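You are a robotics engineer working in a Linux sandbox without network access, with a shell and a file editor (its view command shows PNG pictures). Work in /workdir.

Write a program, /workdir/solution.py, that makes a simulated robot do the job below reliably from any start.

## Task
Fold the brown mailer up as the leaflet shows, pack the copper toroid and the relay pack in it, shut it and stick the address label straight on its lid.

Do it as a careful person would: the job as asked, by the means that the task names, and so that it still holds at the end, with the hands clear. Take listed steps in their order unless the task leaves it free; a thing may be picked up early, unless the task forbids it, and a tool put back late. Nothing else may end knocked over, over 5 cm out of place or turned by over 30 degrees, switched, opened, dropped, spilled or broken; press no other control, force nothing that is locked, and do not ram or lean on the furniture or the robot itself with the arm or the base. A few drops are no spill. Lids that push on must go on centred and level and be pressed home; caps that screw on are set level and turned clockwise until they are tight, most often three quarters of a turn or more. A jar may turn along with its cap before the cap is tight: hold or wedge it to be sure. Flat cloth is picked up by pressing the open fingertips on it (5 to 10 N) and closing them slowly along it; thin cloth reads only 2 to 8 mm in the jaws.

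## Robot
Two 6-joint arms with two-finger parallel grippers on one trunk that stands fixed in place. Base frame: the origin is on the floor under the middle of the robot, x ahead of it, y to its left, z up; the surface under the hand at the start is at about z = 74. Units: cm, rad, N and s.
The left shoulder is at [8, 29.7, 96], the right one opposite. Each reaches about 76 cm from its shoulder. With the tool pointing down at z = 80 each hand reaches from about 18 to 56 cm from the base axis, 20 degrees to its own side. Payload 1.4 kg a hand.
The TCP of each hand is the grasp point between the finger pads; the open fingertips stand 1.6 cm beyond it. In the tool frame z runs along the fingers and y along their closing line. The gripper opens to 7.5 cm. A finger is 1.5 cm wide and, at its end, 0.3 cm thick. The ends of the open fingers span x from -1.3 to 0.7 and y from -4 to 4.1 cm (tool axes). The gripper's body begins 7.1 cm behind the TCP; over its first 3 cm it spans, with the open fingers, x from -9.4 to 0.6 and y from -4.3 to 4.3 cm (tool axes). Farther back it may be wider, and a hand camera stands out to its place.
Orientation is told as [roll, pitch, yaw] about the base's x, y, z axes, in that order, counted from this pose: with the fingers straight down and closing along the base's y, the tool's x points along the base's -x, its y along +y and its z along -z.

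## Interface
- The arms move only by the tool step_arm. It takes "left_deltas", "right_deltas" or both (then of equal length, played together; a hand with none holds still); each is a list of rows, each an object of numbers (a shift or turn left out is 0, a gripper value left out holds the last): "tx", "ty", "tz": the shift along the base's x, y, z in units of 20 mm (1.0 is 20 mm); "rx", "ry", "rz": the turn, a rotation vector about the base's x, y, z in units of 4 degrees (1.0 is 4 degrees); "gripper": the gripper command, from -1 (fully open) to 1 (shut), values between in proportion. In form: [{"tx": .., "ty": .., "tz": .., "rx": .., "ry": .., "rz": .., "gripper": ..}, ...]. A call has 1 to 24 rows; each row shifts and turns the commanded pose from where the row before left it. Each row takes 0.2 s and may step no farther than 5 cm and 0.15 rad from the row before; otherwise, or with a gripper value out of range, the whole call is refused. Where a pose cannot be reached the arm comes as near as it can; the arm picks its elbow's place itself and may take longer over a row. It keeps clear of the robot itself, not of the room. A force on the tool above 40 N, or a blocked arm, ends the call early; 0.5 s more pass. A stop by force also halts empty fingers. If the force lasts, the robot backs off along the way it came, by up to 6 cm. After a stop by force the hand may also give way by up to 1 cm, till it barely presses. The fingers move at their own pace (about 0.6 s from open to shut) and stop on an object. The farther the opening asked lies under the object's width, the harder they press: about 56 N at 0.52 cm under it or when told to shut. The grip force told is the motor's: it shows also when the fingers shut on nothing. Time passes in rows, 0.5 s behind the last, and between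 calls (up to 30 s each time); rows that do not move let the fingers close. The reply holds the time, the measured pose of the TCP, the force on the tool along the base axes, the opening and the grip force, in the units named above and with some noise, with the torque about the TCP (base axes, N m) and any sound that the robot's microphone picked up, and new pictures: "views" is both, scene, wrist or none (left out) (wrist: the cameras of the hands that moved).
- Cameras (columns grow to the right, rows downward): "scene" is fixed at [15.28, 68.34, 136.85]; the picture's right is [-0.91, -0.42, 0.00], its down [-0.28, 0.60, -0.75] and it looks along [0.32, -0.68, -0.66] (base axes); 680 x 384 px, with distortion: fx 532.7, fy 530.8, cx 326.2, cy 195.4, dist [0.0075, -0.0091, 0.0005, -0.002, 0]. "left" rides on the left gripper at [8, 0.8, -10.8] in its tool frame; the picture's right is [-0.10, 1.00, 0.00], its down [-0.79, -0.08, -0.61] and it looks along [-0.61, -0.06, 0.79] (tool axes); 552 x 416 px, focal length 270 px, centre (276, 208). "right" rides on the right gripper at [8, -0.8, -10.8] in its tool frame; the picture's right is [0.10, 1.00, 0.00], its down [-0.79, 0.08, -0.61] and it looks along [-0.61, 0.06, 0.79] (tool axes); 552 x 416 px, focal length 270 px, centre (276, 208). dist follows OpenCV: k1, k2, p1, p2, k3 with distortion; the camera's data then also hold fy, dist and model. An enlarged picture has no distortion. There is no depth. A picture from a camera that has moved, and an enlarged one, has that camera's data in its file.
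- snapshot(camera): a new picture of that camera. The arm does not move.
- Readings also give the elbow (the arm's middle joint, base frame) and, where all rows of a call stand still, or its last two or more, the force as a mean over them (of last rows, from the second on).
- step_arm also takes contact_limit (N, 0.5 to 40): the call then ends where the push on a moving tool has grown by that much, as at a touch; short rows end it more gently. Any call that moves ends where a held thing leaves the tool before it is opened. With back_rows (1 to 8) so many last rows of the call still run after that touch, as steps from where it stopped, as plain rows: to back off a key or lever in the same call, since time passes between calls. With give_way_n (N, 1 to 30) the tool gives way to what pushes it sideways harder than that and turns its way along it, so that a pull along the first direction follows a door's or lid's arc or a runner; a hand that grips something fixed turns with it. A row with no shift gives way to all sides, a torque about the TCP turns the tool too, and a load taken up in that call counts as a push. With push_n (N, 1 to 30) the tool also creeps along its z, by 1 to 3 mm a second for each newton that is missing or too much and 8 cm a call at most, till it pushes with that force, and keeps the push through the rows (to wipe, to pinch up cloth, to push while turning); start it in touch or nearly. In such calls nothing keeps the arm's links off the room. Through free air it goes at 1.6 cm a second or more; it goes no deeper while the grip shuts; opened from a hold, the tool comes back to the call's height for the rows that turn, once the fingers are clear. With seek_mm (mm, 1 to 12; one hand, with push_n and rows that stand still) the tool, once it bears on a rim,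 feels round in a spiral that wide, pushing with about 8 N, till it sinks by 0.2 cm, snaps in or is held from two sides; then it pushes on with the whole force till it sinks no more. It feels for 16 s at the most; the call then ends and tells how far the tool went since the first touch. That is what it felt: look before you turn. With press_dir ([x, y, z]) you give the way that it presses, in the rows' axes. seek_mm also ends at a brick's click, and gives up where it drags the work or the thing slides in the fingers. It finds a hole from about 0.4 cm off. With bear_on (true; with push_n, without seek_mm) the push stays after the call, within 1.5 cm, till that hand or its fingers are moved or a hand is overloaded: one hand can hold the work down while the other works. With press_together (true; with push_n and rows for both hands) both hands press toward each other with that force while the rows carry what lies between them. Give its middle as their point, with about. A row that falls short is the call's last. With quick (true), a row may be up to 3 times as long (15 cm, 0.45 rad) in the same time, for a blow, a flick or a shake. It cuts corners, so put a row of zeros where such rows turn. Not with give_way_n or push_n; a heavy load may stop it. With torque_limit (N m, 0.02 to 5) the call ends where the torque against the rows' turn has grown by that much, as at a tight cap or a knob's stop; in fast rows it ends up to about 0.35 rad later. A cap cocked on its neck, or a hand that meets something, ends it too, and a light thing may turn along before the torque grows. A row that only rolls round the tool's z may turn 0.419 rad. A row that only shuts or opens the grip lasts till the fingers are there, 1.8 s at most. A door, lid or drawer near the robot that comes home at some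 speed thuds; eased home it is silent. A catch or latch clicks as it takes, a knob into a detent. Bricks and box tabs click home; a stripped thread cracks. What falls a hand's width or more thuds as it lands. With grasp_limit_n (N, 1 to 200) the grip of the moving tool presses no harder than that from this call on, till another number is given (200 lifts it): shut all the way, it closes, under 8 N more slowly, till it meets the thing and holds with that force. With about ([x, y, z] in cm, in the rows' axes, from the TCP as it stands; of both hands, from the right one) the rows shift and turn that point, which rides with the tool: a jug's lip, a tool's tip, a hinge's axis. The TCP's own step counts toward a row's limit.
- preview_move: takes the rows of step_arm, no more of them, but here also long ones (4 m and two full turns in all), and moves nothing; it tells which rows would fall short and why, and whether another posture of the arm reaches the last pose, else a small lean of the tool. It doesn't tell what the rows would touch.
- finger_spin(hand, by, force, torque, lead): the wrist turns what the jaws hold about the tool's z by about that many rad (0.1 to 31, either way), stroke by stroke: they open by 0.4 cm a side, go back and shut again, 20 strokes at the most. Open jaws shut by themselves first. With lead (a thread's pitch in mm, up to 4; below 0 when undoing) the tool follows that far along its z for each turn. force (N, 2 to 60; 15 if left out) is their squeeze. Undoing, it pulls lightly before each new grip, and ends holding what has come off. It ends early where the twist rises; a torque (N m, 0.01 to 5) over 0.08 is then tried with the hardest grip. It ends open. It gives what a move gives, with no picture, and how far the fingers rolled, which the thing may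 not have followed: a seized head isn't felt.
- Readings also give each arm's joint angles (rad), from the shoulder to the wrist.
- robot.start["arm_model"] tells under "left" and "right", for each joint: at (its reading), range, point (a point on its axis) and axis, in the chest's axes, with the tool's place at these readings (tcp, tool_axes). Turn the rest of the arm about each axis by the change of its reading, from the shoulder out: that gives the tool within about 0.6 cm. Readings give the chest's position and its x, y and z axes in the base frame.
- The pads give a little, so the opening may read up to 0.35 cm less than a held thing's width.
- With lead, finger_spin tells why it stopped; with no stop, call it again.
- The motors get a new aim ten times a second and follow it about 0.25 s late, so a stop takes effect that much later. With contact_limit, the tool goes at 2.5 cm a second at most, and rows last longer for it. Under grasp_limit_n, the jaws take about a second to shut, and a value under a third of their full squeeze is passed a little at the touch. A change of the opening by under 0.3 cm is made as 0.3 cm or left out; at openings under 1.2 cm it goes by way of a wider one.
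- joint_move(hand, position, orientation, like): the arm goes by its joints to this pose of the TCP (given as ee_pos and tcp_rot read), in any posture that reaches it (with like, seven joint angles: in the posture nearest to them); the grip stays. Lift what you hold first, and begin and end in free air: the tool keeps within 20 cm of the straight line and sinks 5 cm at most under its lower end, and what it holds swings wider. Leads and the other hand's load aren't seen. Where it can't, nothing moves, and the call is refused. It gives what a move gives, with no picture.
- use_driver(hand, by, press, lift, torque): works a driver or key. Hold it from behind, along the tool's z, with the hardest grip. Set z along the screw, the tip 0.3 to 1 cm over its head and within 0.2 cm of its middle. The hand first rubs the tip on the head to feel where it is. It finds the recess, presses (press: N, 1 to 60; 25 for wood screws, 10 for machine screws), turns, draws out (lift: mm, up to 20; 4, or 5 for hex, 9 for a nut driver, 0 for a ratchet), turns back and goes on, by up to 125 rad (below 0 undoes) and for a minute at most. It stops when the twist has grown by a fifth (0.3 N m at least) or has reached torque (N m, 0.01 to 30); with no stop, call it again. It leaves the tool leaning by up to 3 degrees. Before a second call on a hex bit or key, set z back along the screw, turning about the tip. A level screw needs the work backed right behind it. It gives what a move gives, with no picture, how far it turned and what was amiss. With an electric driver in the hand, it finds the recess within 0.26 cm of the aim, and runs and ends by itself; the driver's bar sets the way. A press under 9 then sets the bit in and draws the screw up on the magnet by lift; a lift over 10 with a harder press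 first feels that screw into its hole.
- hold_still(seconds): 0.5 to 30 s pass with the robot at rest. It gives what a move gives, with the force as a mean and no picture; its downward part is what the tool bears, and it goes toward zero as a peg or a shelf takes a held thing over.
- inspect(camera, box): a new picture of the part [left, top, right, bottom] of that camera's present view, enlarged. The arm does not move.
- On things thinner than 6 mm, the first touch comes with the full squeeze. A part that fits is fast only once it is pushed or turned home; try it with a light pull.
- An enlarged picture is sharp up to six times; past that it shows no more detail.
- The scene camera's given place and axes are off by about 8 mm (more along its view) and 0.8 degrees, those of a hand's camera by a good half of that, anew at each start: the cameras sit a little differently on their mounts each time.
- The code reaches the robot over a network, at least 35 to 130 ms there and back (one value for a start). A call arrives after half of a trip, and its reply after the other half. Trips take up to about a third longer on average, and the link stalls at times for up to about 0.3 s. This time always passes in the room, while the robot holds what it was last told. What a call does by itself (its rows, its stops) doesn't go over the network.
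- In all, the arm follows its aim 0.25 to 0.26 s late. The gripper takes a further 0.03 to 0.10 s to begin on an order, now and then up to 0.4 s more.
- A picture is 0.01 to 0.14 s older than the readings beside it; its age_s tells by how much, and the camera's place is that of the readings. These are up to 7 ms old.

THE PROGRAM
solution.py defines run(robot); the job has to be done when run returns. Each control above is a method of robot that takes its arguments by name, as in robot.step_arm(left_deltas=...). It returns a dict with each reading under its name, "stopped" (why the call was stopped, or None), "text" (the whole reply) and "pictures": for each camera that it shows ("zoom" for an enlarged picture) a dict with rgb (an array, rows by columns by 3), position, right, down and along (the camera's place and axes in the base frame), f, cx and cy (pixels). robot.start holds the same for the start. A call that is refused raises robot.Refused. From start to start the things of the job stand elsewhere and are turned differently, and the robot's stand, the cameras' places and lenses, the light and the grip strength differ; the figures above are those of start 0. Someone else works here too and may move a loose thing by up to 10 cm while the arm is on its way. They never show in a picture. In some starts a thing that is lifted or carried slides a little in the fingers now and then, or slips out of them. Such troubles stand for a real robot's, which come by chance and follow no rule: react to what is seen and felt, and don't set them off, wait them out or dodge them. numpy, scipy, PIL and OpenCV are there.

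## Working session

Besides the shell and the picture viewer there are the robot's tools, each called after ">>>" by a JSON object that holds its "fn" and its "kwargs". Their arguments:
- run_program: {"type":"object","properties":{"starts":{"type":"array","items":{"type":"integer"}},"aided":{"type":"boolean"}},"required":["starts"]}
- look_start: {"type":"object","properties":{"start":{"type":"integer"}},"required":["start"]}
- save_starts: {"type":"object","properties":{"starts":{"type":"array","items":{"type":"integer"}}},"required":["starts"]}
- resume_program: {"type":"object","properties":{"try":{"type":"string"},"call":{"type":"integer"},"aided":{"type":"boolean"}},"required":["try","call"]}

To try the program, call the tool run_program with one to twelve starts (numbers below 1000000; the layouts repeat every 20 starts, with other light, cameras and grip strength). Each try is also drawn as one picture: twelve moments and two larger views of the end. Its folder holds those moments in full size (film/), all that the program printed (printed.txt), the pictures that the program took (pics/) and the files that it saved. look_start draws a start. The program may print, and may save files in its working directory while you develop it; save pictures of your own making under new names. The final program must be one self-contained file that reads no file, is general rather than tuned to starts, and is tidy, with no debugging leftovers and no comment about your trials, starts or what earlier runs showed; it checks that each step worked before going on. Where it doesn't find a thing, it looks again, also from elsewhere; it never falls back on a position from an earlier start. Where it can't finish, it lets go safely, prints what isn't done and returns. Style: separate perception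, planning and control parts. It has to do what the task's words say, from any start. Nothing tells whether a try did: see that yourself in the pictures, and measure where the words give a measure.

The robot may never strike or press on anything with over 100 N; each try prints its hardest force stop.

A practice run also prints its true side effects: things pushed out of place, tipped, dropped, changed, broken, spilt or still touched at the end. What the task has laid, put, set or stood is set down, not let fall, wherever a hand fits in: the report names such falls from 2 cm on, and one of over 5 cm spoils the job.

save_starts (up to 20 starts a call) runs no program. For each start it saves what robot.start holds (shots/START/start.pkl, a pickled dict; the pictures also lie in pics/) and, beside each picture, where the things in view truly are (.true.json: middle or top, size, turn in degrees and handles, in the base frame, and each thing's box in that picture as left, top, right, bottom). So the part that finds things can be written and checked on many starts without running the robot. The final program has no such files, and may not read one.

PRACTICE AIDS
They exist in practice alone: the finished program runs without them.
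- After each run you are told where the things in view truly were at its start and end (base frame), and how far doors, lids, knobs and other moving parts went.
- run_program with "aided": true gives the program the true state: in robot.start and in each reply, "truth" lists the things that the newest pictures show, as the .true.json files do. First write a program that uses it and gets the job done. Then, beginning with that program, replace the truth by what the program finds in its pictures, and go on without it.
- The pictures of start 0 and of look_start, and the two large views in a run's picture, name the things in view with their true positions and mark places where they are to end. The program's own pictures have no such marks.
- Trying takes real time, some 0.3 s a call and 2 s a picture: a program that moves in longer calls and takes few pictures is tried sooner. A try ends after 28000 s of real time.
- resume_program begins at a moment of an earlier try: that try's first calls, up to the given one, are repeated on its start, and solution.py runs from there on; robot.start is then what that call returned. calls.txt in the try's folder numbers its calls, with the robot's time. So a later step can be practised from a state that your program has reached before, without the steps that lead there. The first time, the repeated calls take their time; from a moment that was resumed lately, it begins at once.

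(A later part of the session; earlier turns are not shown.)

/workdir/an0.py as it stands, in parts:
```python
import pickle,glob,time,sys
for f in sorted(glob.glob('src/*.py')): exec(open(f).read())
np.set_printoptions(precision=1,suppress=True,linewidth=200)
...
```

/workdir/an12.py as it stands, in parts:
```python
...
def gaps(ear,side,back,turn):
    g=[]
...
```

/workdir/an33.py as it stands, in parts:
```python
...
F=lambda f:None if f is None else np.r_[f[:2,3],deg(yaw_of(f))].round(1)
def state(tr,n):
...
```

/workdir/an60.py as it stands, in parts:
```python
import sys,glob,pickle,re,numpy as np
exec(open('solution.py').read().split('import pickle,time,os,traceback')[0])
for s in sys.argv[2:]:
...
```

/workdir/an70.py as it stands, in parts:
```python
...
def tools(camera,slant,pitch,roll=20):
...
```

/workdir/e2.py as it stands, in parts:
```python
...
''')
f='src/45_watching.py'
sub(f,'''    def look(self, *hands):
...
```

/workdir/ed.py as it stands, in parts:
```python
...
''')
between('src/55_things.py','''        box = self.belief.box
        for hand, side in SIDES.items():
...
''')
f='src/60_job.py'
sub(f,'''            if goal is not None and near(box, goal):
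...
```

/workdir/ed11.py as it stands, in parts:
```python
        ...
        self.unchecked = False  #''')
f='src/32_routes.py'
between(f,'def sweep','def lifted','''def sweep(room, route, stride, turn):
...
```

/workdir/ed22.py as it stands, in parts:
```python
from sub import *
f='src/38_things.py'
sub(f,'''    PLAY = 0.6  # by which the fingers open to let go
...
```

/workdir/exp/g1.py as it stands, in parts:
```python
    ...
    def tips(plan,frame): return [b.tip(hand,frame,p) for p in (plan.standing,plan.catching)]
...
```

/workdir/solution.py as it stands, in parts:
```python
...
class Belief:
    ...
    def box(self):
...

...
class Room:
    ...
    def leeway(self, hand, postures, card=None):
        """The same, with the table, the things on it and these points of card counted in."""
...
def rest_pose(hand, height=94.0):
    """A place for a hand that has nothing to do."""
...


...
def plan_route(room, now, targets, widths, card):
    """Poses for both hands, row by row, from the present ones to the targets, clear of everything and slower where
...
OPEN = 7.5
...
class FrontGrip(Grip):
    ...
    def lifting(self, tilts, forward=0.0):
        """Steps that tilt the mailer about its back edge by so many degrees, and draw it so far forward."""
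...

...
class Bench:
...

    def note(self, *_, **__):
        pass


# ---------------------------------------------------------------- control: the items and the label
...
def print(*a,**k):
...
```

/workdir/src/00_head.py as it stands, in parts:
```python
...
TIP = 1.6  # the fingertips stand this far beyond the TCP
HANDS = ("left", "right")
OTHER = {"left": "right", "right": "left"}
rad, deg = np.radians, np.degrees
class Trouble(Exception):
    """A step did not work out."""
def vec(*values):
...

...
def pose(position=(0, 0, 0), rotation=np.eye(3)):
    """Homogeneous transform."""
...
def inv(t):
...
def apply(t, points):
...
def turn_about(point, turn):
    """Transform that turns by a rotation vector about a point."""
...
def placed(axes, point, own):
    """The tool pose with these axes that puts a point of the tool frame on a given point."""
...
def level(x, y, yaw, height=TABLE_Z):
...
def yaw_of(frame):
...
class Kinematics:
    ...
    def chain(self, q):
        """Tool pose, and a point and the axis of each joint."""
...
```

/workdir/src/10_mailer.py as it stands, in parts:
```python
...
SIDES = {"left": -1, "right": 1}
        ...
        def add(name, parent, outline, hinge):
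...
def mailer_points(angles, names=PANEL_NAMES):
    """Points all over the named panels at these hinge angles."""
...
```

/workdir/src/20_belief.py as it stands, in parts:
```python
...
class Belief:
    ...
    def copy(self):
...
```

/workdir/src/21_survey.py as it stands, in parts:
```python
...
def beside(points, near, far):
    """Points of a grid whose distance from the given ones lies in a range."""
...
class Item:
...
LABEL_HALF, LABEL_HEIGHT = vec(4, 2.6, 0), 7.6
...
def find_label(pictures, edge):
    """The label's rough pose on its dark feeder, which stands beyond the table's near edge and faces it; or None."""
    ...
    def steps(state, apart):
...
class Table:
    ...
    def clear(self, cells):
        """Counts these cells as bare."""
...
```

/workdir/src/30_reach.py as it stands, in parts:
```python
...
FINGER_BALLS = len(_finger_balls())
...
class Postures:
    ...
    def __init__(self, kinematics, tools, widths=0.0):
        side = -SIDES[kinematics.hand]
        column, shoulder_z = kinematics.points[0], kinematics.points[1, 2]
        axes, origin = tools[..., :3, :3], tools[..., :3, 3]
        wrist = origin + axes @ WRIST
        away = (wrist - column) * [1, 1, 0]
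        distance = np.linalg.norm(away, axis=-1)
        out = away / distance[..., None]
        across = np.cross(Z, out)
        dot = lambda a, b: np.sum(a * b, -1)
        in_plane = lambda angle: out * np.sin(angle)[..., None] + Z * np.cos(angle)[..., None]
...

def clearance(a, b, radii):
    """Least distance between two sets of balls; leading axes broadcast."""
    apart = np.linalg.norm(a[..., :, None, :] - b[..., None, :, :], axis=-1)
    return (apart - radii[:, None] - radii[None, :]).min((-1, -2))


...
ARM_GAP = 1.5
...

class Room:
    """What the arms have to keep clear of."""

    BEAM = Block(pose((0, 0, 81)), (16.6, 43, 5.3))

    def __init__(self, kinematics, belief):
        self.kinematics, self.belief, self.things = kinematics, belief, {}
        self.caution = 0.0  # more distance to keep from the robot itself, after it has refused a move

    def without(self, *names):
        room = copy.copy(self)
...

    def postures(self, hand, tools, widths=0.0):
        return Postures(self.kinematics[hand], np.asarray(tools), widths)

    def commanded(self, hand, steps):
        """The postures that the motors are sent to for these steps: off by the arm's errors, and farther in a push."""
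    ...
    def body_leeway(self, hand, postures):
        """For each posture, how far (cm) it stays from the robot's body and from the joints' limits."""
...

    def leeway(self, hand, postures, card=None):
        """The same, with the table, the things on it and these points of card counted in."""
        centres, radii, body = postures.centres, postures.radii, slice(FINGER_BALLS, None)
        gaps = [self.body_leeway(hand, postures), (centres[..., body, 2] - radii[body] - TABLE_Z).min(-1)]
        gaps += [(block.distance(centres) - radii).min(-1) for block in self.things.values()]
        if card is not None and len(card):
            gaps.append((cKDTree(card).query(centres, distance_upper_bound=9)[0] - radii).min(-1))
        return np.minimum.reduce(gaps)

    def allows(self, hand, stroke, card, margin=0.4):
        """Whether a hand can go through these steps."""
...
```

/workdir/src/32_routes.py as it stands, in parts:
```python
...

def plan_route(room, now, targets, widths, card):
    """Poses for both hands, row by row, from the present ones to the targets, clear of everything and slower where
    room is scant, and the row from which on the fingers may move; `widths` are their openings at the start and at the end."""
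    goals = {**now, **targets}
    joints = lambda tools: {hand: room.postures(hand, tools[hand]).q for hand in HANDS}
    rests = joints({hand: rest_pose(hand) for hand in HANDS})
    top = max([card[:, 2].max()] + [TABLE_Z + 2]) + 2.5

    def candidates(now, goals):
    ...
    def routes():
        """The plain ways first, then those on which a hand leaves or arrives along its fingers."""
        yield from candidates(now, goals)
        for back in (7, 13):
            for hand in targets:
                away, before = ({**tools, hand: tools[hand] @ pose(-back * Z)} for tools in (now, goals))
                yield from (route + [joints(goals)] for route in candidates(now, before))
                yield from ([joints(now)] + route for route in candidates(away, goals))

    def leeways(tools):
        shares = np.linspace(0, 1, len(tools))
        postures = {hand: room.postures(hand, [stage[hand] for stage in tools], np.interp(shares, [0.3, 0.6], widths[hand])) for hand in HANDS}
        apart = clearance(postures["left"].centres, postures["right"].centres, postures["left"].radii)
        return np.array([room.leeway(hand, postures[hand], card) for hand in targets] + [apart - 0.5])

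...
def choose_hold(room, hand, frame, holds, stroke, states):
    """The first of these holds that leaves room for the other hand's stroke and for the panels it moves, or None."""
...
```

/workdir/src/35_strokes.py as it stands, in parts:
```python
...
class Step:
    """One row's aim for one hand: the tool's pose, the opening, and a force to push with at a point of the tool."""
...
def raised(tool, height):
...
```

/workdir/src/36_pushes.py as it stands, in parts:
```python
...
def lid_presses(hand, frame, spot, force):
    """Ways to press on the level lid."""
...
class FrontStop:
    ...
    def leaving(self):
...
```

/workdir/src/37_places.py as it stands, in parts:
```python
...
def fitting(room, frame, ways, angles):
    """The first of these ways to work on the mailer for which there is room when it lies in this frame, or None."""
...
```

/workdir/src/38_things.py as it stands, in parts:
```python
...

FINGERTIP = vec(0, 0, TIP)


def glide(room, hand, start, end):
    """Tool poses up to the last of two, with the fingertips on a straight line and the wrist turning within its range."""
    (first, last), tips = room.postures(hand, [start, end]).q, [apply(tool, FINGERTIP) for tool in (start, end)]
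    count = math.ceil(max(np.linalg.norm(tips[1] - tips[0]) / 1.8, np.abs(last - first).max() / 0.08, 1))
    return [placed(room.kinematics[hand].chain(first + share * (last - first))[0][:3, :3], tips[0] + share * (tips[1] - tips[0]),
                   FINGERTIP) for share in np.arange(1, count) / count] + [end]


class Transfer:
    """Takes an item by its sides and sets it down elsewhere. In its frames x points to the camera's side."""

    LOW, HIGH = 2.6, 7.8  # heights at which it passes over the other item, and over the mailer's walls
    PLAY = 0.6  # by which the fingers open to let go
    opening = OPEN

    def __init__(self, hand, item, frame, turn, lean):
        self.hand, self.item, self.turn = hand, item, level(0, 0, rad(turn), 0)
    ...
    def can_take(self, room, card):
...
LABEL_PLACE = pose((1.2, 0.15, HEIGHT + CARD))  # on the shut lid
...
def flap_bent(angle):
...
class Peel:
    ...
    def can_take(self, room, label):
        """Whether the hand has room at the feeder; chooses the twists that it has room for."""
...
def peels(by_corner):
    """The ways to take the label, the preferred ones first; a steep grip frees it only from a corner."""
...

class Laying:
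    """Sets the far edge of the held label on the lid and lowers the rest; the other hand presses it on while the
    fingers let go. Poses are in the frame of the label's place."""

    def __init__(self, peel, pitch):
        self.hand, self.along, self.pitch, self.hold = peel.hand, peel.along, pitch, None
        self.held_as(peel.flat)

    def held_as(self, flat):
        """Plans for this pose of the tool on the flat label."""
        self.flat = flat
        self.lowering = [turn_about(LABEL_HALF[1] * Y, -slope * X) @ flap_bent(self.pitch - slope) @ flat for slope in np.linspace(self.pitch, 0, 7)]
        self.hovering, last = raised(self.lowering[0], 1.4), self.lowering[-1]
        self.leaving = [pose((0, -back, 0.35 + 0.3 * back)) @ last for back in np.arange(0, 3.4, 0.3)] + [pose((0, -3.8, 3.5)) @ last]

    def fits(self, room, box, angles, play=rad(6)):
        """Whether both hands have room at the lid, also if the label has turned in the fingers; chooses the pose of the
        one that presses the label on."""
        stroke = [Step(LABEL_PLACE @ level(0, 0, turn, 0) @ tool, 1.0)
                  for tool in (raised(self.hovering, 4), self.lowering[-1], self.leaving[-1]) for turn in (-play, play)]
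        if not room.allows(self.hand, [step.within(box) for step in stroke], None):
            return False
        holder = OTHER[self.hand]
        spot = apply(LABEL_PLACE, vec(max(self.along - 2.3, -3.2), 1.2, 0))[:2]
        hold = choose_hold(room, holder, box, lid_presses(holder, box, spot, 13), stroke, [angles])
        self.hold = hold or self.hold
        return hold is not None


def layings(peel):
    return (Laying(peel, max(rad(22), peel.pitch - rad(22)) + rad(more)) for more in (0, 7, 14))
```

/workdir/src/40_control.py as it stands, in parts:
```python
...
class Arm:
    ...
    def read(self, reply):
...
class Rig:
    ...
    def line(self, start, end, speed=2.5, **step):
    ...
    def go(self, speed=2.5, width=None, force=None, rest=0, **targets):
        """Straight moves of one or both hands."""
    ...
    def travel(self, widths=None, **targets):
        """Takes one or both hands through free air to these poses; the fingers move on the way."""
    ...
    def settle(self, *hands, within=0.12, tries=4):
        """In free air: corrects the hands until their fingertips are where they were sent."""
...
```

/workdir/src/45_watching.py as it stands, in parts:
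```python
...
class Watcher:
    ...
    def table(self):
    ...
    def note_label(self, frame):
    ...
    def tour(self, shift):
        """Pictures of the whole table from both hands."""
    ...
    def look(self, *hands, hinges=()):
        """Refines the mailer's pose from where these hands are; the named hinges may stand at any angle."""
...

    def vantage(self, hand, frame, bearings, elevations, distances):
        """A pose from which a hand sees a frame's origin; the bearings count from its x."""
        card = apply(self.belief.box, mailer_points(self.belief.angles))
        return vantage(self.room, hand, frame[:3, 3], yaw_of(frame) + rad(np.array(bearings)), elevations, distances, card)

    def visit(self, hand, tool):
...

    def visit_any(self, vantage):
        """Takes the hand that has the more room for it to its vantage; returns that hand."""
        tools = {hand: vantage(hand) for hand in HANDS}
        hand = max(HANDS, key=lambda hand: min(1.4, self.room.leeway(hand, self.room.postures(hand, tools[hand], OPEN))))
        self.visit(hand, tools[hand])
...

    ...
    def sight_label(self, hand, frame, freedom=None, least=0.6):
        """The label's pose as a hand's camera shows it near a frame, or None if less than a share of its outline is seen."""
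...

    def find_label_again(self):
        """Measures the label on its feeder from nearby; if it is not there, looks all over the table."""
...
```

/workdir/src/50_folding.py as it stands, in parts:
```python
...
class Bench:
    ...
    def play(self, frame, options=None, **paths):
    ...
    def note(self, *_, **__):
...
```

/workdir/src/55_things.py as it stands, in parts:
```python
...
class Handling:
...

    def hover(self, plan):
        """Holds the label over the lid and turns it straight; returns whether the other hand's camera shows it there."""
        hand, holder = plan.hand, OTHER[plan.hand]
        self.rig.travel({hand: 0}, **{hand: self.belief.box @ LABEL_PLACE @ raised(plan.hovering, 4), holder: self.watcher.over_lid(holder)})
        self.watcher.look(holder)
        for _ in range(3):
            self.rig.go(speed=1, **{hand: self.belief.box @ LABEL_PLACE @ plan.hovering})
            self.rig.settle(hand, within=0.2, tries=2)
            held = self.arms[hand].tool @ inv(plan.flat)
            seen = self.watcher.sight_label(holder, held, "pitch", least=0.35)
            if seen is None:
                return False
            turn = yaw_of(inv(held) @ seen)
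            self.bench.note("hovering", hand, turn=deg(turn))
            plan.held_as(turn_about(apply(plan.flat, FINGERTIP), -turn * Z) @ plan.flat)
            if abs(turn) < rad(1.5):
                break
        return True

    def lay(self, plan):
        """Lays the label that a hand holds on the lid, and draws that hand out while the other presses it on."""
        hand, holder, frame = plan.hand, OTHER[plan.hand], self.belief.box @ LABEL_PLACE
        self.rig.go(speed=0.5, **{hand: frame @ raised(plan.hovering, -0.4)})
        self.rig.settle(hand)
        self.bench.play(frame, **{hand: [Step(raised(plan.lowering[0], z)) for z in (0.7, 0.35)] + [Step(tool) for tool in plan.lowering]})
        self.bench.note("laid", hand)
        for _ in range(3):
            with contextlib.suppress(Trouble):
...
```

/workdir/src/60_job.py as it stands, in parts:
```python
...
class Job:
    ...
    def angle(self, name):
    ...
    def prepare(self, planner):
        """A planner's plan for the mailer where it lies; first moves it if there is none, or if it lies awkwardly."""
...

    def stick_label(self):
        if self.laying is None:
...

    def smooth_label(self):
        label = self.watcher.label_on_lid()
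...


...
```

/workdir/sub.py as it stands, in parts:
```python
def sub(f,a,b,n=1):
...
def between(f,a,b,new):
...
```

```bash
cd /workdir && cat > ed1.py <<'EOF'
from sub import sub, between
sub('src/30_reach.py','''class Room:
    """What the arms have to keep clear of."""
''','''class Balls:
    """An obstacle: an arm in some postures, and a margin around it."""

    def __init__(self, postures, margin):
        self.centres = postures.centres.reshape(-1, 3)
        self.radii = np.resize(postures.radii, len(self.centres)) + margin

    def distance(self, points):
        return (cdist(points.reshape(-1, 3), self.centres) - self.radii).min(1).reshape(points.shape[:-1])


class Room:
    """What the arms have to keep clear of."""
''')
sub('src/30_reach.py','''    def postures(self, hand, tools, widths=0.0):''','''    def beside(self, hand, steps):
        """The room that is left while a hand goes through these steps."""
        room = copy.copy(self)
        room.things = {**self.things, hand: Balls(self.commanded(hand, steps), ARM_GAP + self.caution)}
        return room

    def postures(self, hand, tools, widths=0.0):''')
between('src/38_things.py','class Laying:','def layings(peel):','''class Laying:
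    """Sets the far edge of the held label on the lid and lowers the rest; the other hand presses it on while the
    fingers let go. Poses are in the frame of the label's place."""

    DROOP = rad(12)  # by which the label may hang more steeply than the fingers point

    def __init__(self, peel, pitch):
        self.hand, self.along, self.pitch, self.hold = peel.hand, peel.along, pitch, None
        self.held_as(peel.flat)

    def held_as(self, flat):
        """Plans for this pose of the tool on the flat label."""
        slopes = np.linspace(self.pitch + self.DROOP, 0, 10)
        self.flat, self.lowering = flat, [turn_about(LABEL_HALF[1] * Y, -slope * X) @ flap_bent(self.pitch - slope) @ flat for slope in slopes]
        self.hovering, last = raised(self.lowering[0], 1.3), self.lowering[-1]
        self.approach = raised(self.hovering, 3.5)
        self.leaving = [pose((0, -back, 0.35 + 0.3 * back)) @ last for back in np.arange(0, 3.4, 0.3)] + [pose((0, -3.8, 3.5)) @ last]

    def outline(self, frame, play):
        """The outermost steps of the hand at a mailer in this frame, if the label has turned in the fingers by up to an angle."""
        return [Step(frame @ LABEL_PLACE @ level(0, 0, turn, 0) @ tool, 1.0)
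                for tool in (self.approach, self.lowering[-1], self.leaving[-1]) for turn in (-play, play)]

    def straighten(self, room, box, turn):
        """Allows for a turn of the label in the fingers, as far as the hand has room."""
        flat = self.flat
        for share in (1, 0.5, 0):
            self.held_as(turn_about(apply(flat, FINGERTIP), -share * turn * Z) @ flat)
            if room.allows(self.hand, self.outline(box, 0), None):
                break

    def fits(self, room, box, angles, play=rad(6)):
        """Whether both hands have room at the lid; chooses the pose of the one that presses the label on."""
        if not room.allows(self.hand, self.outline(box, play), None):
            return False
        holder = OTHER[self.hand]
        spot = apply(LABEL_PLACE, vec(max(self.along - 2.3, -3.2), 1.2, 0))[:2]
        hold = choose_hold(room, holder, box, lid_presses(holder, box, spot, 13), self.outline(np.eye(4), play), [angles])
        self.hold = hold or self.hold
        return hold is not None


''')
between('src/55_things.py','    def hover(self, plan):','        for _ in range(3):\n            with contextlib','''    def hover(self, plan):
        """Holds the label over the lid and turns it straight; returns whether the other hand's camera shows it there."""
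        hand, holder = plan.hand, OTHER[plan.hand]
        self.watcher.visit(holder, self.watcher.beside_label(holder, plan.outline(self.belief.box, rad(9))))
        self.watcher.look(holder)
        frame = self.belief.box @ LABEL_PLACE
        self.rig.travel(**{hand: frame @ plan.approach})
        for left in (2, 1, 0):
            self.rig.go(speed=1, **{hand: frame @ raised(plan.hovering, 1.2)})
            self.rig.settle(hand, within=0.2, tries=2)
            self.rig.go(speed=0.4, **{hand: frame @ plan.hovering})
            held = self.arms[hand].tool @ inv(plan.flat)
            seen = self.watcher.sight_label(holder, held, "pitch", least=0.35)
            if seen is None:
                return left < 2
            turn = yaw_of(inv(held) @ seen)
            self.bench.note("hovering", hand, turn=deg(turn), pitch=deg(plan.pitch), seen=deg(math.acos(seen[2, 2])))
            if abs(turn) < rad(1.5) or not left:
                return True
            plan.straighten(self.room, self.belief.box, np.clip(turn, -rad(6), rad(6)))

    def lay(self, plan):
        """Lays the label that a hand holds on the lid, and draws that hand out while the other presses it on."""
        hand, holder, frame = plan.hand, OTHER[plan.hand], self.belief.box @ LABEL_PLACE
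        self.bench.play(frame, **{hand: [Step(raised(plan.lowering[0], z)) for z in (1, 0.65, 0.3)] + [Step(tool) for tool in plan.lowering]})
        self.bench.note("laid", hand)
''')
sub('src/45_watching.py','''    def vantage(self, hand, frame, bearings, elevations, distances):
        """A pose from which a hand sees a frame's origin; the bearings count from its x."""
        card = apply(self.belief.box, mailer_points(self.belief.angles))
        return vantage(self.room, hand,''','''    def vantage(self, hand, frame, bearings, elevations, distances, room=None):
        """A pose from which a hand sees a frame's origin; the bearings count from its x."""
        card = apply(self.belief.box, mailer_points(self.belief.angles))
        return vantage(room or self.room, hand,''')
sub('src/45_watching.py','''    def visit_any(self, vantage):''','''    def beside_label(self, hand, steps):
        """A pose from which a hand sees the face of the label that the other holds over the lid, clear of that one's steps."""
        bearings = 90 - SIDES[hand] * vec(72, 60, 84, 95, 105, 120, 140)
        return self.vantage(hand, self.belief.box @ LABEL_PLACE, bearings, (50, 42, 34), (27, 31), self.room.beside(OTHER[hand], steps))

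    def visit_any(self, vantage):''')
between('src/45_watching.py','    def find_label_again(self):','@@END@@','') if 0 else None
s=open('src/45_watching.py').read()
s=s[:s.index('    def find_label_again(self):')]+'''    def label_on_feeder(self):
        """Whether a close look shows the label at its noted place; notes the new one."""
        self.visit("right", self.vantage("right", self.label, (-90, -65, -115, -40, -140, 0, 180), (55, 65, 45), (25, 29)))
        label = self.sight_label("right", self.label)
        if label is not None:
            self.note_label(label)
        return label is not None

    def find_label_again(self):
        """Measures the label on its feeder from nearby; if it is not there, looks all over the table."""
        for shift in (None, 0, 4):
            label = self.label if shift is None else find_label(self.tour(shift), self.table.edge)
            if label is not None:
                self.note_label(label)
                if self.label_on_feeder():
                    return
        raise Trouble("the label was not found")
'''
open('src/45_watching.py','w').write(s)
between('src/60_job.py','    def stick_label(self):','    def smooth_label','''    def take_label(self):
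        """Peels the label in a way that lets it be laid; returns the plan for that."""
        self.watcher.find_label_again()
        failures, laying = self.tries["label"] - 1, lambda peel, box: fitting(self.room, box, layings(peel), self.belief.angles)
        takers = list(itertools.islice((peel for peel in peels(failures > 0) if peel.can_take(self.room, self.watcher.label)), 4))
        takers = takers[failures // 2:] + takers[:failures // 2]
        peel = self.prepare(lambda box: next((peel for peel in takers if laying(peel, box)), None))
        self.handling.peel(peel)
        return laying(peel, self.belief.box)

    def stick_label(self):
        self.laying = self.laying or self.take_label()
        if not self.handling.hover(self.laying):
            if self.watcher.label_on_feeder():
                self.laying = None
                raise Trouble("the fingers did not get the label")
            self.handling.hover(self.laying)
        self.done.add("label")
        self.handling.lay(self.laying)

''')
EOF
cat sub.py; python3 ed1.py; sed -n 1,30p src/00_head.py; sed -n '/def hover/,/def smooth/p' src/55_things.py; cat vj.py | head -80
```

```text
def sub(f,a,b,n=1):
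    s=open(f).read(); assert a in s,(f,a); open(f,'w').write(s.replace(a,b) if n==0 else s.replace(a,b,n))
def between(f,a,b,new):
    s=open(f).read(); i=s.index(a); j=s.index(b,i) if b else len(s); open(f,'w').write(s[:i]+new+s[j:])
"""Folds a roll-end mailer, packs it, shuts it and labels it. Units: cm, rad, N, s."""
import collections
import contextlib
import copy
import functools
import itertools
import math
import re
import types

import cv2
import numpy as np
from scipy.ndimage import maximum_filter1d, minimum_filter1d
from scipy.optimize import least_squares
from scipy.sparse import csr_matrix
from scipy.sparse.csgraph import dijkstra
from scipy.spatial import cKDTree
from scipy.spatial.transform import Rotation

# ---------------------------------------------------------------- geometry

X, Y, Z = np.eye(3)
TOOL_DOWN = np.diag([-1.0, 1.0, -1.0])
TABLE_Z = 74.0
TIP = 1.6  # the fingertips stand this far beyond the TCP
HANDS = ("left", "right")
OTHER = {"left": "right", "right": "left"}
rad, deg = np.radians, np.degrees


    def hover(self, plan):
        """Holds the label over the lid and turns it straight; returns whether the other hand's camera shows it there."""
        hand, holder = plan.hand, OTHER[plan.hand]
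        self.watcher.visit(holder, self.watcher.beside_label(holder, plan.outline(self.belief.box, rad(9))))
        self.watcher.look(holder)
        frame = self.belief.box @ LABEL_PLACE
        self.rig.travel(**{hand: frame @ plan.approach})
        for left in (2, 1, 0):
            self.rig.go(speed=1, **{hand: frame @ raised(plan.hovering, 1.2)})
            self.rig.settle(hand, within=0.2, tries=2)
            self.rig.go(speed=0.4, **{hand: frame @ plan.hovering})
            held = self.arms[hand].tool @ inv(plan.flat)
            seen = self.watcher.sight_label(holder, held, "pitch", least=0.35)
            if seen is None:
                return left < 2
            turn = yaw_of(inv(held) @ seen)
            self.bench.note("hovering", hand, turn=deg(turn), pitch=deg(plan.pitch), seen=deg(math.acos(seen[2, 2])))
            if abs(turn) < rad(1.5) or not left:
                return True
            plan.straighten(self.room, self.belief.box, np.clip(turn, -rad(6), rad(6)))

    def lay(self, plan):
        """Lays the label that a hand holds on the lid, and draws that hand out while the other presses it on."""
        hand, holder, frame = plan.hand, OTHER[plan.hand], self.belief.box @ LABEL_PLACE
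        self.bench.play(frame, **{hand: [Step(raised(plan.lowering[0], z)) for z in (1, 0.65, 0.3)] + [Step(tool) for tool in plan.lowering]})
        self.bench.note("laid", hand)
        for _ in range(3):
            with contextlib.suppress(Trouble):
                plan.fits(self.room, self.belief.box, self.belief.angles, 0)
                self.rig.travel({holder: 0}, **{holder: self.belief.box @ plan.hold.approach})
                self.rig.settle(holder, within=0.2, tries=2)
                self.bench.take_down(holder, plan.hold)
                break
        self.bench.play(frame, **{hand: [Step(plan.lowering[-1], 0.5)] + [Step(plan.leaving[0], 1.0)] * 3 + [Step(tool, 1.0) for tool in plan.leaving]})
        self.bench.note("left", hand)
        self.bench.release(holder)
        self.belief.nudged(0.4, 2)

    def smooth(self, label):
# virtual job: planning only.  usage: vj.py try[:call] ...
exec(open('an33.py').read())
import re
def virtual(tr,n=None):
    fresh=n is None
    if n is None: n=int(re.search(r'TASK clearing call (\d+)',open('runs/%s/out.txt'%tr).read())[1])
    st,R,B,places=state(tr,n); log=[]; t0=time.time()
    class W:
        def __init__(s): s.places=places; s.label=st['label']; s.locked=set(st['locked']); s.inside=[]
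        def observe(s,h=()): pass
        def forget_item(s,i): s.places.pop(i,None); R.things.pop(i.name,None)
        def contents(s): return s.inside
        def find_label_again(s): pass
        def label_on_lid(s): return 1
        def search_item(s,i): raise Trouble('search')
    w=W(); A=lambda n,a:B.expect(n,a,1)
    class Bn:
        def release(s,*a): pass
        def back_off(s): raise SystemError
        def slide(s,p): B.put(p.path[-1],.1,.1); log.append('SW'[p.leans is p.WALL_LEANS]+'%s'%F(B.box).round().astype(int))
        def carry(s,p): B.put(p.path[-1],.1,.1); log.append('C%s'%F(B.box).round().astype(int))
        def pinch(s,p,a): A('front',22); log.append('pinch')
        def fold_over(s,p): A('front',80); log.append('fold')
        def tilt_base(s,p): A('back',64 if p.end>120 else 50); log.append('tilt%s%d/%d/%d'%(p.hand[0],p.end,p.tilt,deg(np.arccos(-p.grip.tool[2,2]))))
        def push(s,p,d=0):
            if 'ear' in p.panel: A(p.panel,90)
            else: A('back',40 if p.stages[-1].angles['back']==85 else 64 if deg(B.angles['back'])<58 else 83)
            log.append(''.join(x[0] for x in p.panel.split()))
        def swing(s,p,d): A(p.panel,55 if p.panel=='tuck' else 88); log.append(''.join(x[0] for x in p.panel.split()))
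        def roll(s,p):
            for part in ("outer","top","inner","front ear","back ear"): A(f"{p.hand} {part}",89.5); w.locked.add(f"{p.hand} {part}")
            A('front',88); A('back',88); log.append('roll')
        def shut(s,p):
            for n in ('lid','tuck'): A(n,90)
            log.append('shut')
    class H:
        def transfer(s,i,planner,into):
            p=planner(w.places[i]); log.append(('pack ' if into else 'park ')+i.name[0]+p.hand[0])
            if into: w.inside.append(i)
            else: w.places[i]=p.result; R.things[i.name]=i.block(p.result)
        def drag(s,i,planner):
            p=planner(w.places[i]); log.append('drag '+i.name[0]+p.hand[0]+str(F(p.result).round())); w.places[i]=p.result; R.things[i.name]=i.block(p.result)
        def peel(s,p): log.append('peel'+p.hand[0])
        def hover(s,p): return 1
        def lay(s,*a): pass
        def smooth(s,*a): pass
    j=Job.__new__(Job); j.belief,j.room,j.watcher,j.bench,j.handling=B,R,w,Bn(),H()
    j.unchecked=False; j.misses=0; j.front_was=-90; j.laying=None; j.__dict__.update(st['job']); j.layout=None
    if fresh: j.done-={'clearing'}
    else: j.layout=Layout.__new__(Layout); j.layout.verdicts={}; j.layout.__dict__.update(st['layout']); j.tries.clear()
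    R.caution=0; log.append(str(F(B.box).round()))
    try:
        while (t:=j.next_task()) is not None:
            t1=time.time(); j.tries[t[0]]+=1; j.moving=[]; t[1]()
            if time.time()-t1>20: log.append('(%.0fs)'%(time.time()-t1))
            if j.tries[t[0]]>8: raise Trouble('loop')
        log.append('DONE')
    except Trouble as e: log.append('!! %s: %s'%(t[0],e))
    print(tr,'L%d'%(int(tr.split('start')[1])%20),' '.join(log).replace('  ',' ').replace('[ ','['),'%.0fs'%(time.time()-t0),flush=True)
if __name__=='__main__':
  for a in sys.argv[1:]:
    virtual(*[int(x) if x.isdigit() else x for x in a.split(':')])
```

```bash
cd /workdir && python3 - <<'EOF'
from sub import sub
sub('src/00_head.py','from scipy.spatial import cKDTree\n','from scipy.spatial import cKDTree\nfrom scipy.spatial.distance import cdist\n')
sub('src/55_things.py','self.rig.travel(**{hand: frame @ plan.approach})','self.rig.travel({hand: 0}, **{hand: frame @ plan.approach})')
EOF
cat > build.py <<'EOF'
import sys,glob,re
parts=[open(f).read() for f in sorted(glob.glob('src/*.py'))]
if not sys.argv[1:]:
    parts=[re.sub(r'\n *self\.(bench\.)?note\(.*','',p.replace('\n    def note(self, *_, **__):\n        pass\n','')) for p in parts]
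parts+=[open(f).read() for f in sys.argv[1:]]
open('solution.py','w').write('\n\n'.join(p.strip('\n')+'\n' for p in parts))
compile(open('solution.py').read(),'solution.py','exec')
EOF
head -12 an25.py
cat > an104.py <<'EOF'
exec(open('an33.py').read())
import re
for tr in sys.argv[1:]:
    n=int(re.findall(r'TASK (?:smoothing|label) call (\d+)',open('runs/%s/out.txt'%tr).read())[-1])
    st,R,B,places=state(tr,n); box=B.box
    takers=list(itertools.islice((p for p in peels(False) if p.can_take(R,st['label'])),4))
    plan=next((l for p in takers if (l:=fitting(R,box,layings(p),B.angles))),None)
    if plan is None: print(tr,F(box),'no plan'); continue
    class W(Watcher):
        def __init__(s): s.room,s.belief=R,B
    t0=time.time(); steps=plan.outline(box,rad(9)); v=W().beside_label('left',steps)
    lens=apply(inv(box@LABEL_PLACE)@v,vec(8,0,-10.8))
    card=apply(box,mailer_points(B.angles))
    print(tr,F(box),'pitch %.0f along %.1f'%(deg(plan.pitch),plan.along),'bearing %.0f el %.0f d %.0f'%(deg(math.atan2(lens[1],lens[0]))%360,deg(math.asin(lens[2]/np.linalg.norm(lens))),np.linalg.norm(lens)),'spare %.1f'%R.beside('right',steps).leeway('left',R.postures('left',v,OPEN),card),'%.1fs'%(time.time()-t0),end=' ')
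    try:
        now={'left':v,'right':rest_pose('right')}
        a=plan_route(R,{'left':rest_pose('left'),'right':st['label']@takers[0].lifting[-1]},now,{h:(0,0) for h in HANDS},card)[0]
        b=plan_route(R,now,{'right':box@LABEL_PLACE@plan.approach},{h:(0,0) for h in HANDS},card)[0]
        hull=np.array([(x,y,0) for x in(-4,0,4) for y in(-2.6,0,2.6)]); gaps=[]
        for s in a+b:
            pts=apply(s['right']@inv(plan.flat),hull); P=R.postures('left',s['left'])
            gaps.append((min(cKDTree(card).query(pts)[0]),(cdist(pts,P.centres)-P.radii).min(),R.things['feeder'].distance(pts).min(),R.things['table'].distance(pts).min(),R.BEAM.distance(pts).min()))
        print('rows',len(a),len(b),np.min(gaps,0).round(1))
    except Trouble as e: print(e)
EOF
python3 an104.py $(ls runs | grep -E "^142_start") $(ls runs | grep -E "^140_start")
```

```text
exec(open('an0.py').read())
def pics_of(path):
    D=pickle.load(open(path,'rb')); out=[]
    for d in D['pics']:
        p=Picture.__new__(Picture); p.__dict__.update(d); p.smooth=cv2.GaussianBlur(p.rgb.astype(np.float32),(0,0),0.7)+4; p.warmth=1-p.smooth[...,2]/p.smooth[...,0]; p.__dict__.setdefault('sleeves',np.zeros((0,3))); out.append(p)
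    B=Belief(); B.mean,B.cov=D['mean'].copy(),D['cov'].copy()
    return out,B,D['truth']
142_start102 [ 37.7 -11.4 -86.3] pitch 47 along 2.6 bearing 162 el 42 d 27 spare 3.1 0.0s rows 21 18 [ 1.   4.2  1.8 20.9  8.7]
142_start103 [ 37.4   2.1 -90.5] pitch 36 along -0.0 bearing 162 el 34 d 31 spare 1.7 0.0s rows 18 15 [ 5.   9.4  1.2 16.7 16.7]
142_start107 [ 38.6   3.3 -87.2] pitch 29 along -0.0 bearing 162 el 42 d 31 spare 1.7 0.0s rows 18 18 [ 4.9  9.3  0.7 15.1 16.7]
142_start109 [ 37.6   5.8 -89.3] pitch 37 along -2.6 bearing 162 el 34 d 31 spare 1.0 0.0s rows 25 16 [ 5.3  9.3  2.2 15.3 14.2]
142_start111 [ 38.5  -6.2 -77.5] pitch 33 along 2.6 bearing 162 el 50 d 27 spare 2.7 0.0s rows 20 19 [ 0.4  5.2  0.9 11.3 14.2]
142_start112 [ 37.3  -2.5 -83.4] pitch 29 along 0.0 bearing 162 el 50 d 27 spare 4.8 0.0s rows 22 21 [ 0.1  5.5  2.6 10.4 12.2]
142_start113 [ 38.9   3.1 -90. ] pitch 29 along -0.0 bearing 162 el 42 d 31 spare 2.0 0.0s rows 24 18 [ 5.1  9.4 -0.1 15.  16.7]
142_start114 [ 37.8   0.5 -90.9] pitch 29 along -0.0 bearing 162 el 42 d 31 spare 1.6 0.0s rows 18 21 [ 4.9  9.3  3.1 18.4 16.7]
142_start115 [ 37.7  -2.5 -75.9] no plan
142_start116 [ 37.6 -20.3 -91.2] pitch 47 along 2.6 bearing 174 el 34 d 31 spare 3.3 0.0s rows 16 18 [ 2.9  8.4  3.3 17.2  7.4]
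142_start117 [ 37.2  -5.8 -85.6] pitch 36 along 0.0 bearing 162 el 50 d 27 spare 4.0 0.0s rows 15 19 [ 0.1  4.9  0.8 14.5 16.7]
142_start119 [ 37.8 -11.9 -75.1] pitch 43 along 2.6 bearing 162 el 42 d 31 spare 2.6 0.0s rows 15 17 [ 1.9  8.3  1.7 12.3 12.6]
140_start180 [ 38.2   5.8 -78.7] pitch 29 along 0.0 bearing 162 el 50 d 27 spare 3.8 0.0s rows 18 22 [ 0.7  5.5 -2.  11.2 16.7]
140_start181 [ 37.8  -5.8 -84.4] pitch 36 along 0.0 bearing 162 el 50 d 27 spare 3.7 0.0s rows 21 18 [ 0.2  4.9  2.  19.1 16.7]
140_start184 [ 37.5  -1.6 -95.1] pitch 36 along -0.0 bearing 162 el 34 d 31 spare 1.6 0.0s rows 22 15 [ 4.9  9.4  0.3 14.  16.7]
140_start185 [ 36.1   0.8 -91.8] pitch 36 along -0.0 bearing 162 el 34 d 31 spare 1.8 0.0s rows 19 16 [ 5.   9.4  0.3 16.3 16.7]
140_start186 [ 40.4   0.4 -91.1] pitch 29 along -0.0 bearing 162 el 42 d 31 spare 1.8 0.0s rows 21 17 [ 4.8  9.3  2.2 12.1 16.7]
140_start188 [ 35.2  -5.7 -96.5] pitch 36 along -0.0 bearing 162 el 34 d 31 spare 2.1 0.0s rows 22 16 [ 4.6  9.4  0.1 21.4 16.7]Traceback (most recent call last):
  File "/workdir/an104.py", line 4, in <module>
    n=int(re.findall(r'TASK (?:smoothing|label) call (\d+)',open('runs/%s/out.txt'%tr).read())[-1])
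          ~~~~~~~~~~~~~~~~~~~~~~~~~~~~~~~~~~~~~~~~~~~~~~~~~~~~~~~~~~~~~~~~~~~~~~~~~~~~~~~~~~~~^^^^
IndexError: list index out of range
```

```bash
cd /workdir && python3 - <<'EOF'
from sub import sub
sub('src/30_reach.py','''        side = -SIDES[kinematics.hand]
''','''        self.tools, side = tools, -SIDES[kinematics.hand]
''')
sub('src/30_reach.py','''        self.caution = 0.0''','''        self.loads = {}  # for a hand that holds something bulky: points of it, in the tool frame
        self.caution = 0.0''')
sub('src/30_reach.py','''        gaps = [self.body_leeway(hand, postures), (centres''','''        if hand in self.loads:
            load = postures.tools[..., None, :3, 3] + self.loads[hand] @ np.swapaxes(postures.tools[..., :3, :3], -1, -2)
            centres, radii = np.concatenate([centres, load], -2), np.r_[radii, np.full(load.shape[-2], 1.5)]
        gaps = [self.body_leeway(hand, postures), (centres''')
sub('src/38_things.py','self.approach = raised(self.hovering, 3.5)','''self.approach = raised(self.hovering, 2.7)
        self.load = apply(inv(flat), LABEL_HALF * list(itertools.product((-1, 0, 1), (-1, 1), [0])))''')
sub('src/55_things.py','''        self.watcher.visit(holder, self.watcher.beside''','''        self.room.loads[hand] = plan.load
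        self.watcher.visit(holder, self.watcher.beside''')
sub('src/55_things.py','''        self.bench.note("laid", hand)
''','''        self.bench.note("laid", hand)
        self.room.loads.clear()
''')
sub('src/60_job.py','''                self.laying = None
                raise''','''                self.laying = None
                self.room.loads.clear()
                raise''')
sub('an104.py',"    class W(","    R.loads['right']=plan.load\n    class W(")
sub('an104.py',"print('rows',len(a),len(b),np.min(gaps,0).round(1))","print('rows',len(a),len(b),np.min(gaps,0).round(1),'%.1fs'%(time.time()-t0))")
EOF
grep -n "LABEL_HALF =" src/*.py; python3 an104.py $(ls runs | grep -E "^142_start") 140_start180 140_start181 140_start184 140_start185 140_start186 140_start188
```

```text
142_start102 [ 37.7 -11.4 -86.3] pitch 47 along 2.6 bearing 162 el 42 d 27 spare 3.1 0.0s rows 51 25 [ 3.9  4.7  1.8 20.7  8.7] 0.4s
142_start103 [ 37.4   2.1 -90.5] pitch 36 along -0.0 bearing 162 el 34 d 31 spare 1.7 0.0s rows 28 17 [ 4.3  9.9  3.1 17.6 16.7] 0.4s
142_start107 [ 38.6   3.3 -87.2] pitch 29 along -0.0 bearing 162 el 42 d 31 spare 1.9 0.0s rows 32 19 [ 4.2  9.9  3.1 14.8 16.7] 1.4s
142_start109 [ 37.6   5.8 -89.3] pitch 37 along -2.6 bearing 162 el 34 d 31 spare 1.3 0.0s rows 30 17 [ 4.5  9.8  4.1 15.  14.2] 0.4s
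142_start111 [ 38.5  -6.2 -77.5] pitch 33 along 2.6 bearing 162 el 50 d 27 spare 3.4 0.0s rows 27 36 [ 3.1  5.4  4.1 12.4 13.6] 2.4s
142_start112 [ 37.3  -2.5 -83.4] pitch 29 along 0.0 bearing 162 el 50 d 27 spare 4.9 0.0s rows 29 27 [ 4.7  2.2  4.1 12.8 12.6] 1.2s
142_start113 [ 38.9   3.1 -90. ] pitch 29 along -0.0 bearing 162 el 42 d 31 spare 2.1 0.0s rows 31 22 [ 4.8  7.   4.4 16.4 16.7] 2.0s
142_start114 [ 37.8   0.5 -90.9] pitch 29 along -0.0 bearing 162 el 42 d 31 spare 2.0 0.0s rows 28 19 [ 4.1  9.9  3.  18.1 16.7] 0.1s
142_start115 [ 37.7  -2.5 -75.9] pitch 36 along -0.0 bearing 150 el 50 d 31 spare 0.0 0.0s rows 24 29 [ 4.7  1.9  3.9 10.6 16.7] 2.5s
142_start116 [ 37.6 -20.3 -91.2] pitch 47 along 2.6 bearing 174 el 34 d 31 spare 3.3 0.0s rows 28 22 [ 4.6  7.3  3.2 17.   7.4] 0.3s
142_start117 [ 37.2  -5.8 -85.6] pitch 36 along 0.0 bearing 162 el 50 d 27 spare 4.0 0.0s rows 25 24 [ 4.7  2.4  3.5 14.3 16.7] 2.3s
142_start119 [ 37.8 -11.9 -75.1] pitch 43 along 2.6 bearing 162 el 34 d 27 spare 1.6 0.0s rows 33 22 [ 4.   3.9  3.1 12.  13. ] 0.6s
140_start180 [ 38.2   5.8 -78.7] pitch 29 along 0.0 bearing 162 el 50 d 27 spare 4.2 0.0s rows 24 32 [ 4.7  2.6  3.4 12.9 16.7] 2.6s
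140_start181 [ 37.8  -5.8 -84.4] pitch 36 along 0.0 bearing 162 el 50 d 27 spare 3.7 0.0s rows 26 33 [ 3.4  5.3  3.9 18.7 15.7] 0.7s
140_start184 [ 37.5  -1.6 -95.1] pitch 36 along -0.0 bearing 162 el 34 d 31 spare 1.7 0.0s rows 29 22 [ 4.2  9.8  3.5 13.8 16.7] 1.8s
140_start185 [ 36.1   0.8 -91.8] pitch 36 along -0.0 bearing 162 el 34 d 31 spare 1.8 0.0s rows 25 17 [ 4.2  9.8  4.5 17.8 16.7] 1.7s
140_start186 [ 40.4   0.4 -91.1] pitch 29 along -0.0 bearing 162 el 42 d 31 spare 1.8 0.0s rows 25 19 [ 4.2  9.9  3.8 13.2 16.7] 0.4s
140_start188 [ 35.2  -5.7 -96.5] pitch 36 along -0.0 bearing 162 el 34 d 31 spare 2.2 0.0s rows 29 17 [ 3.9  9.8  4.  21.2 16.7] 1.8s
```

```bash
cd /workdir && cat > an105.py <<'EOF'
exec(open('an33.py').read())
import re
for tr in sys.argv[1:]:
    n=int(re.findall(r'TASK (?:smoothing|label) call (\d+)',open('runs/%s/out.txt'%tr).read())[-1])
    st,R,B,places=state(tr,n); box=B.box
    takers=list(itertools.islice((p for p in peels(False) if p.can_take(R,st['label'])),4))
    plan=next((l for p in takers if (l:=fitting(R,box,layings(p),B.angles))),None)
    R.loads['right']=plan.load
    a,b=R.postures('right',[rest_pose('right'),box@LABEL_PLACE@plan.approach]).q; c=R.postures('right',st['label']@takers[0].lifting[-1]).q
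    print(tr,'rest',deg(a).round(),'approach',deg(b).round(),'lift',deg(c).round(), 'limits',deg(R.kinematics['right'].limits).round().T if tr==sys.argv[1] else '')
    for s in np.linspace(0,1,6):
        t=R.kinematics['right'].chain(a+s*(b-a))[0]; print('   ',apply(t,FINGERTIP).round(1),t[:3,2].round(2))
EOF
python3 an105.py 142_start112 142_start115
```

```text
142_start112 rest [  2.   5. 107.  56.  90. -15.] approach [ 36.  16. 160. -60.  95. 104.] lift [-59. -24. 157.  10.  63.  59.] limits [[-148.  -88.    2.  -88.    2. -118.]
 [ 173.  118.  175.   88.  178.  118.]]
    [ 36.3 -30.   92.4] [ 0.2  -0.   -0.98]
    [ 39.9 -24.2  87.4] [ 0.37  0.04 -0.93]
    [ 41.9 -17.9  83.9] [ 0.52  0.11 -0.85]
    [ 42.  -11.9  82.6] [ 0.64  0.21 -0.74]
    [40.2 -6.9 83.5] [ 0.72  0.34 -0.6 ]
    [36.9 -3.7 86.4] [ 0.76  0.46 -0.45]
142_start115 rest [  2.   5. 107.  56.  90. -15.] approach [ 63.  31. 112.  16. 144. -41.] lift [-28.  32. 113. -11.  37.  52.] limits 
    [ 36.3 -30.   92.4] [ 0.2  -0.   -0.98]
    [ 39.1 -26.6  90.2] [ 0.27 -0.13 -0.95]
    [ 41.2 -21.9  88.6] [ 0.38 -0.23 -0.9 ]
    [ 41.9 -16.2  87.5] [ 0.53 -0.27 -0.8 ]
    [40.8 -9.9 87. ] [ 0.68 -0.25 -0.69]
    [37.8 -3.8 86.8] [ 0.82 -0.18 -0.55]
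```

```bash
cd /workdir && python3 - <<'EOF'
from sub import sub, between
between('src/38_things.py','FINGERTIP = vec(0, 0, TIP)','class Transfer:','''
def glide(room, hand, start, end):
    """Tool poses up to the last of two, with the fingertips on a straight line."""
    turns, shift = np.diff(room.postures(hand, [start, end]).q, axis=0), apply(end, FINGERTIP) - apply(start, FINGERTIP)
    count = math.ceil(max(np.linalg.norm(shift) / 1.8, np.abs(turns).max() / 0.08, 1))
    return [on_line(room, hand, start, end, share) for share in np.arange(1, count) / count] + [end]


''')
sub('src/00_head.py','HANDS = ("left", "right")','FINGERTIP = TIP * Z\nHANDS = ("left", "right")')
sub('src/32_routes.py','def plan_route(','''def on_line(room, hand, start, end, share):
    """A tool pose between two, with the fingertips on the straight line and the wrist turned within its range."""
    (first, last), tips = room.postures(hand, [start, end]).q, [apply(tool, FINGERTIP) for tool in (start, end)]
    return placed(room.kinematics[hand].chain(first + share * (last - first))[0][:3, :3], tips[0] + share * (tips[1] - tips[0]), FINGERTIP)


def plan_route(''')
sub('src/32_routes.py','''        """The plain ways first, then those on which a hand leaves or arrives along its fingers."""
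        yield from candidates(now, goals)
''','''        """The plain ways first, then the straight one, then those on which a hand leaves or arrives along its fingers."""
        yield from candidates(now, goals)
        yield [joints({**now, **{hand: on_line(room, hand, now[hand], goal, share) for hand, goal in targets.items()}})
               for share in np.linspace(0, 1, 5)]
''')
sub('src/32_routes.py','''        apart = clearance(postures["left"].centres, postures["right"].centres, postures["left"].radii)
''','''        (left, radii), (right, others) = (room.balls(hand, postures[hand]) for hand in HANDS)
        apart = clearance(left, right, radii, others)
''')
sub('src/30_reach.py','''def clearance(a, b, radii):
    """Least distance between two sets of balls; leading axes broadcast."""
    apart = np.linalg.norm(a[..., :, None, :] - b[..., None, :, :], axis=-1)
    return (apart - radii[:, None] - radii[None, :]).min((-1, -2))''','''def clearance(a, b, radii, others=None):
    """Least distance between two sets of balls, which have the same radii unless others are given; leading axes broadcast."""
    apart = np.linalg.norm(a[..., :, None, :] - b[..., None, :, :], axis=-1)
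    return (apart - radii[:, None] - (radii if others is None else others)).min((-1, -2))''')
between('src/30_reach.py','    def leeway(self, hand, postures, card=None):','        gaps = [self.body_leeway','''    def balls(self, hand, postures):
        """The centres and radii of the balls that cover an arm and its load."""
        if hand not in self.loads:
            return postures.centres, postures.radii
        load = postures.tools[..., None, :3, 3] + self.loads[hand] @ np.swapaxes(postures.tools[..., :3, :3], -1, -2)
        return np.concatenate([postures.centres, load], -2), np.r_[postures.radii, np.full(load.shape[-2], 1.5)]

    def leeway(self, hand, postures, card=None):
        """As the body's leeway, with the table, the things on it and these points of card counted in."""
        (centres, radii), body = self.balls(hand, postures), slice(FINGER_BALLS, None)
''')
sub('src/45_watching.py','(50, 42, 34), (27, 31), self','(50, 42, 34), (27, 31, 35), self')
EOF
head -12 src/38_things.py; python3 an104.py $(ls runs | grep -E "^142_start") 140_start180 140_start181 140_start184 140_start185 140_start186 140_start188
```

```text
# ---------------------------------------------------------------- planning: moving the items and the label


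def glide(room, hand, start, end):
    """Tool poses up to the last of two, with the fingertips on a straight line."""
    turns, shift = np.diff(room.postures(hand, [start, end]).q, axis=0), apply(end, FINGERTIP) - apply(start, FINGERTIP)
    count = math.ceil(max(np.linalg.norm(shift) / 1.8, np.abs(turns).max() / 0.08, 1))
    return [on_line(room, hand, start, end, share) for share in np.arange(1, count) / count] + [end]


class Transfer:
    """Takes an item by its sides and sets it down elsewhere. In its frames x points to the camera's side."""
142_start102 [ 37.7 -11.4 -86.3] pitch 47 along 2.6 bearing 162 el 42 d 27 spare 3.1 0.1s rows 51 30 [ 3.3  4.8  1.8 20.7  8.7] 0.6s
142_start103 [ 37.4   2.1 -90.5] pitch 36 along -0.0 bearing 162 el 34 d 31 spare 1.7 0.0s rows 28 17 [ 4.3  9.9  3.1 17.6 16.7] 0.4s
142_start107 [ 38.6   3.3 -87.2] pitch 29 along -0.0 bearing 162 el 42 d 31 spare 1.9 0.0s rows 19 19 [ 4.2  9.9  4.9 16.9 16.7] 0.5s
142_start109 [ 37.6   5.8 -89.3] pitch 37 along -2.6 bearing 162 el 34 d 31 spare 1.3 0.0s rows 30 17 [ 4.5  9.8  4.1 15.  14.2] 0.5s
142_start111 [ 38.5  -6.2 -77.5] pitch 33 along 2.6 bearing 162 el 50 d 27 spare 3.4 0.0s rows 22 36 [ 3.1  5.4  3.9 12.7 13.6] 1.1s
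142_start112 [ 37.3  -2.5 -83.4] pitch 29 along 0.0 bearing 162 el 50 d 27 spare 4.9 0.0s rows 29 23 [ 3.8  6.2  4.1 15.9 12.6] 0.7s
142_start113 [ 38.9   3.1 -90. ] pitch 29 along -0.0 bearing 162 el 42 d 31 spare 2.1 0.0s rows 24 22 [ 4.8  7.   4.4 17.5 16.7] 0.8s
142_start114 [ 37.8   0.5 -90.9] pitch 29 along -0.0 bearing 162 el 42 d 31 spare 2.0 0.0s rows 28 19 [ 4.1  9.9  3.  18.1 16.7] 0.2s
142_start115 [ 37.7  -2.5 -75.9] pitch 36 along -0.0 bearing 150 el 42 d 35 spare 1.9 0.0s rows 26 18 [ 4.  13.8  3.9 10.6 16.7] 0.4s
142_start116 [ 37.6 -20.3 -91.2] pitch 47 along 2.6 bearing 174 el 34 d 31 spare 3.3 0.0s rows 28 22 [ 4.6  7.3  3.2 17.   7.4] 0.3s
142_start117 [ 37.2  -5.8 -85.6] pitch 36 along 0.0 bearing 162 el 50 d 27 spare 4.0 0.0s rows 21 23 [ 4.1  5.6  4.6 17.9 16.5] 0.9s
142_start119 [ 37.8 -11.9 -75.1] pitch 43 along 2.6 bearing 162 el 34 d 27 spare 1.6 0.0s rows 33 23 [ 4.   3.9  3.1 12.  13. ] 0.6s
140_start180 [ 38.2   5.8 -78.7] pitch 29 along 0.0 bearing 162 el 50 d 27 spare 4.2 0.0s rows 21 26 [ 3.9  6.2  4.1 15.5 16.4] 2.8s
140_start181 [ 37.8  -5.8 -84.4] pitch 36 along 0.0 bearing 162 el 50 d 27 spare 3.7 0.0s rows 26 23 [ 4.1  5.6  3.9 18.7 16.6] 0.7s
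140_start184 [ 37.5  -1.6 -95.1] pitch 36 along -0.0 bearing 162 el 34 d 31 spare 1.7 0.0s rows 23 22 [ 4.2  9.8  3.5 13.8 16.7] 0.6s
140_start185 [ 36.1   0.8 -91.8] pitch 36 along -0.0 bearing 162 el 34 d 31 spare 1.8 0.0s rows 20 17 [ 4.2  9.8  4.7 18.3 16.7] 0.5s
140_start186 [ 40.4   0.4 -91.1] pitch 29 along -0.0 bearing 162 el 42 d 31 spare 1.8 0.0s rows 25 19 [ 4.2  9.9  3.8 13.2 16.7] 0.4s
140_start188 [ 35.2  -5.7 -96.5] pitch 36 along -0.0 bearing 162 el 34 d 31 spare 2.2 0.0s rows 23 17 [ 3.9  9.8  4.6 21.3 16.7] 0.6s
```

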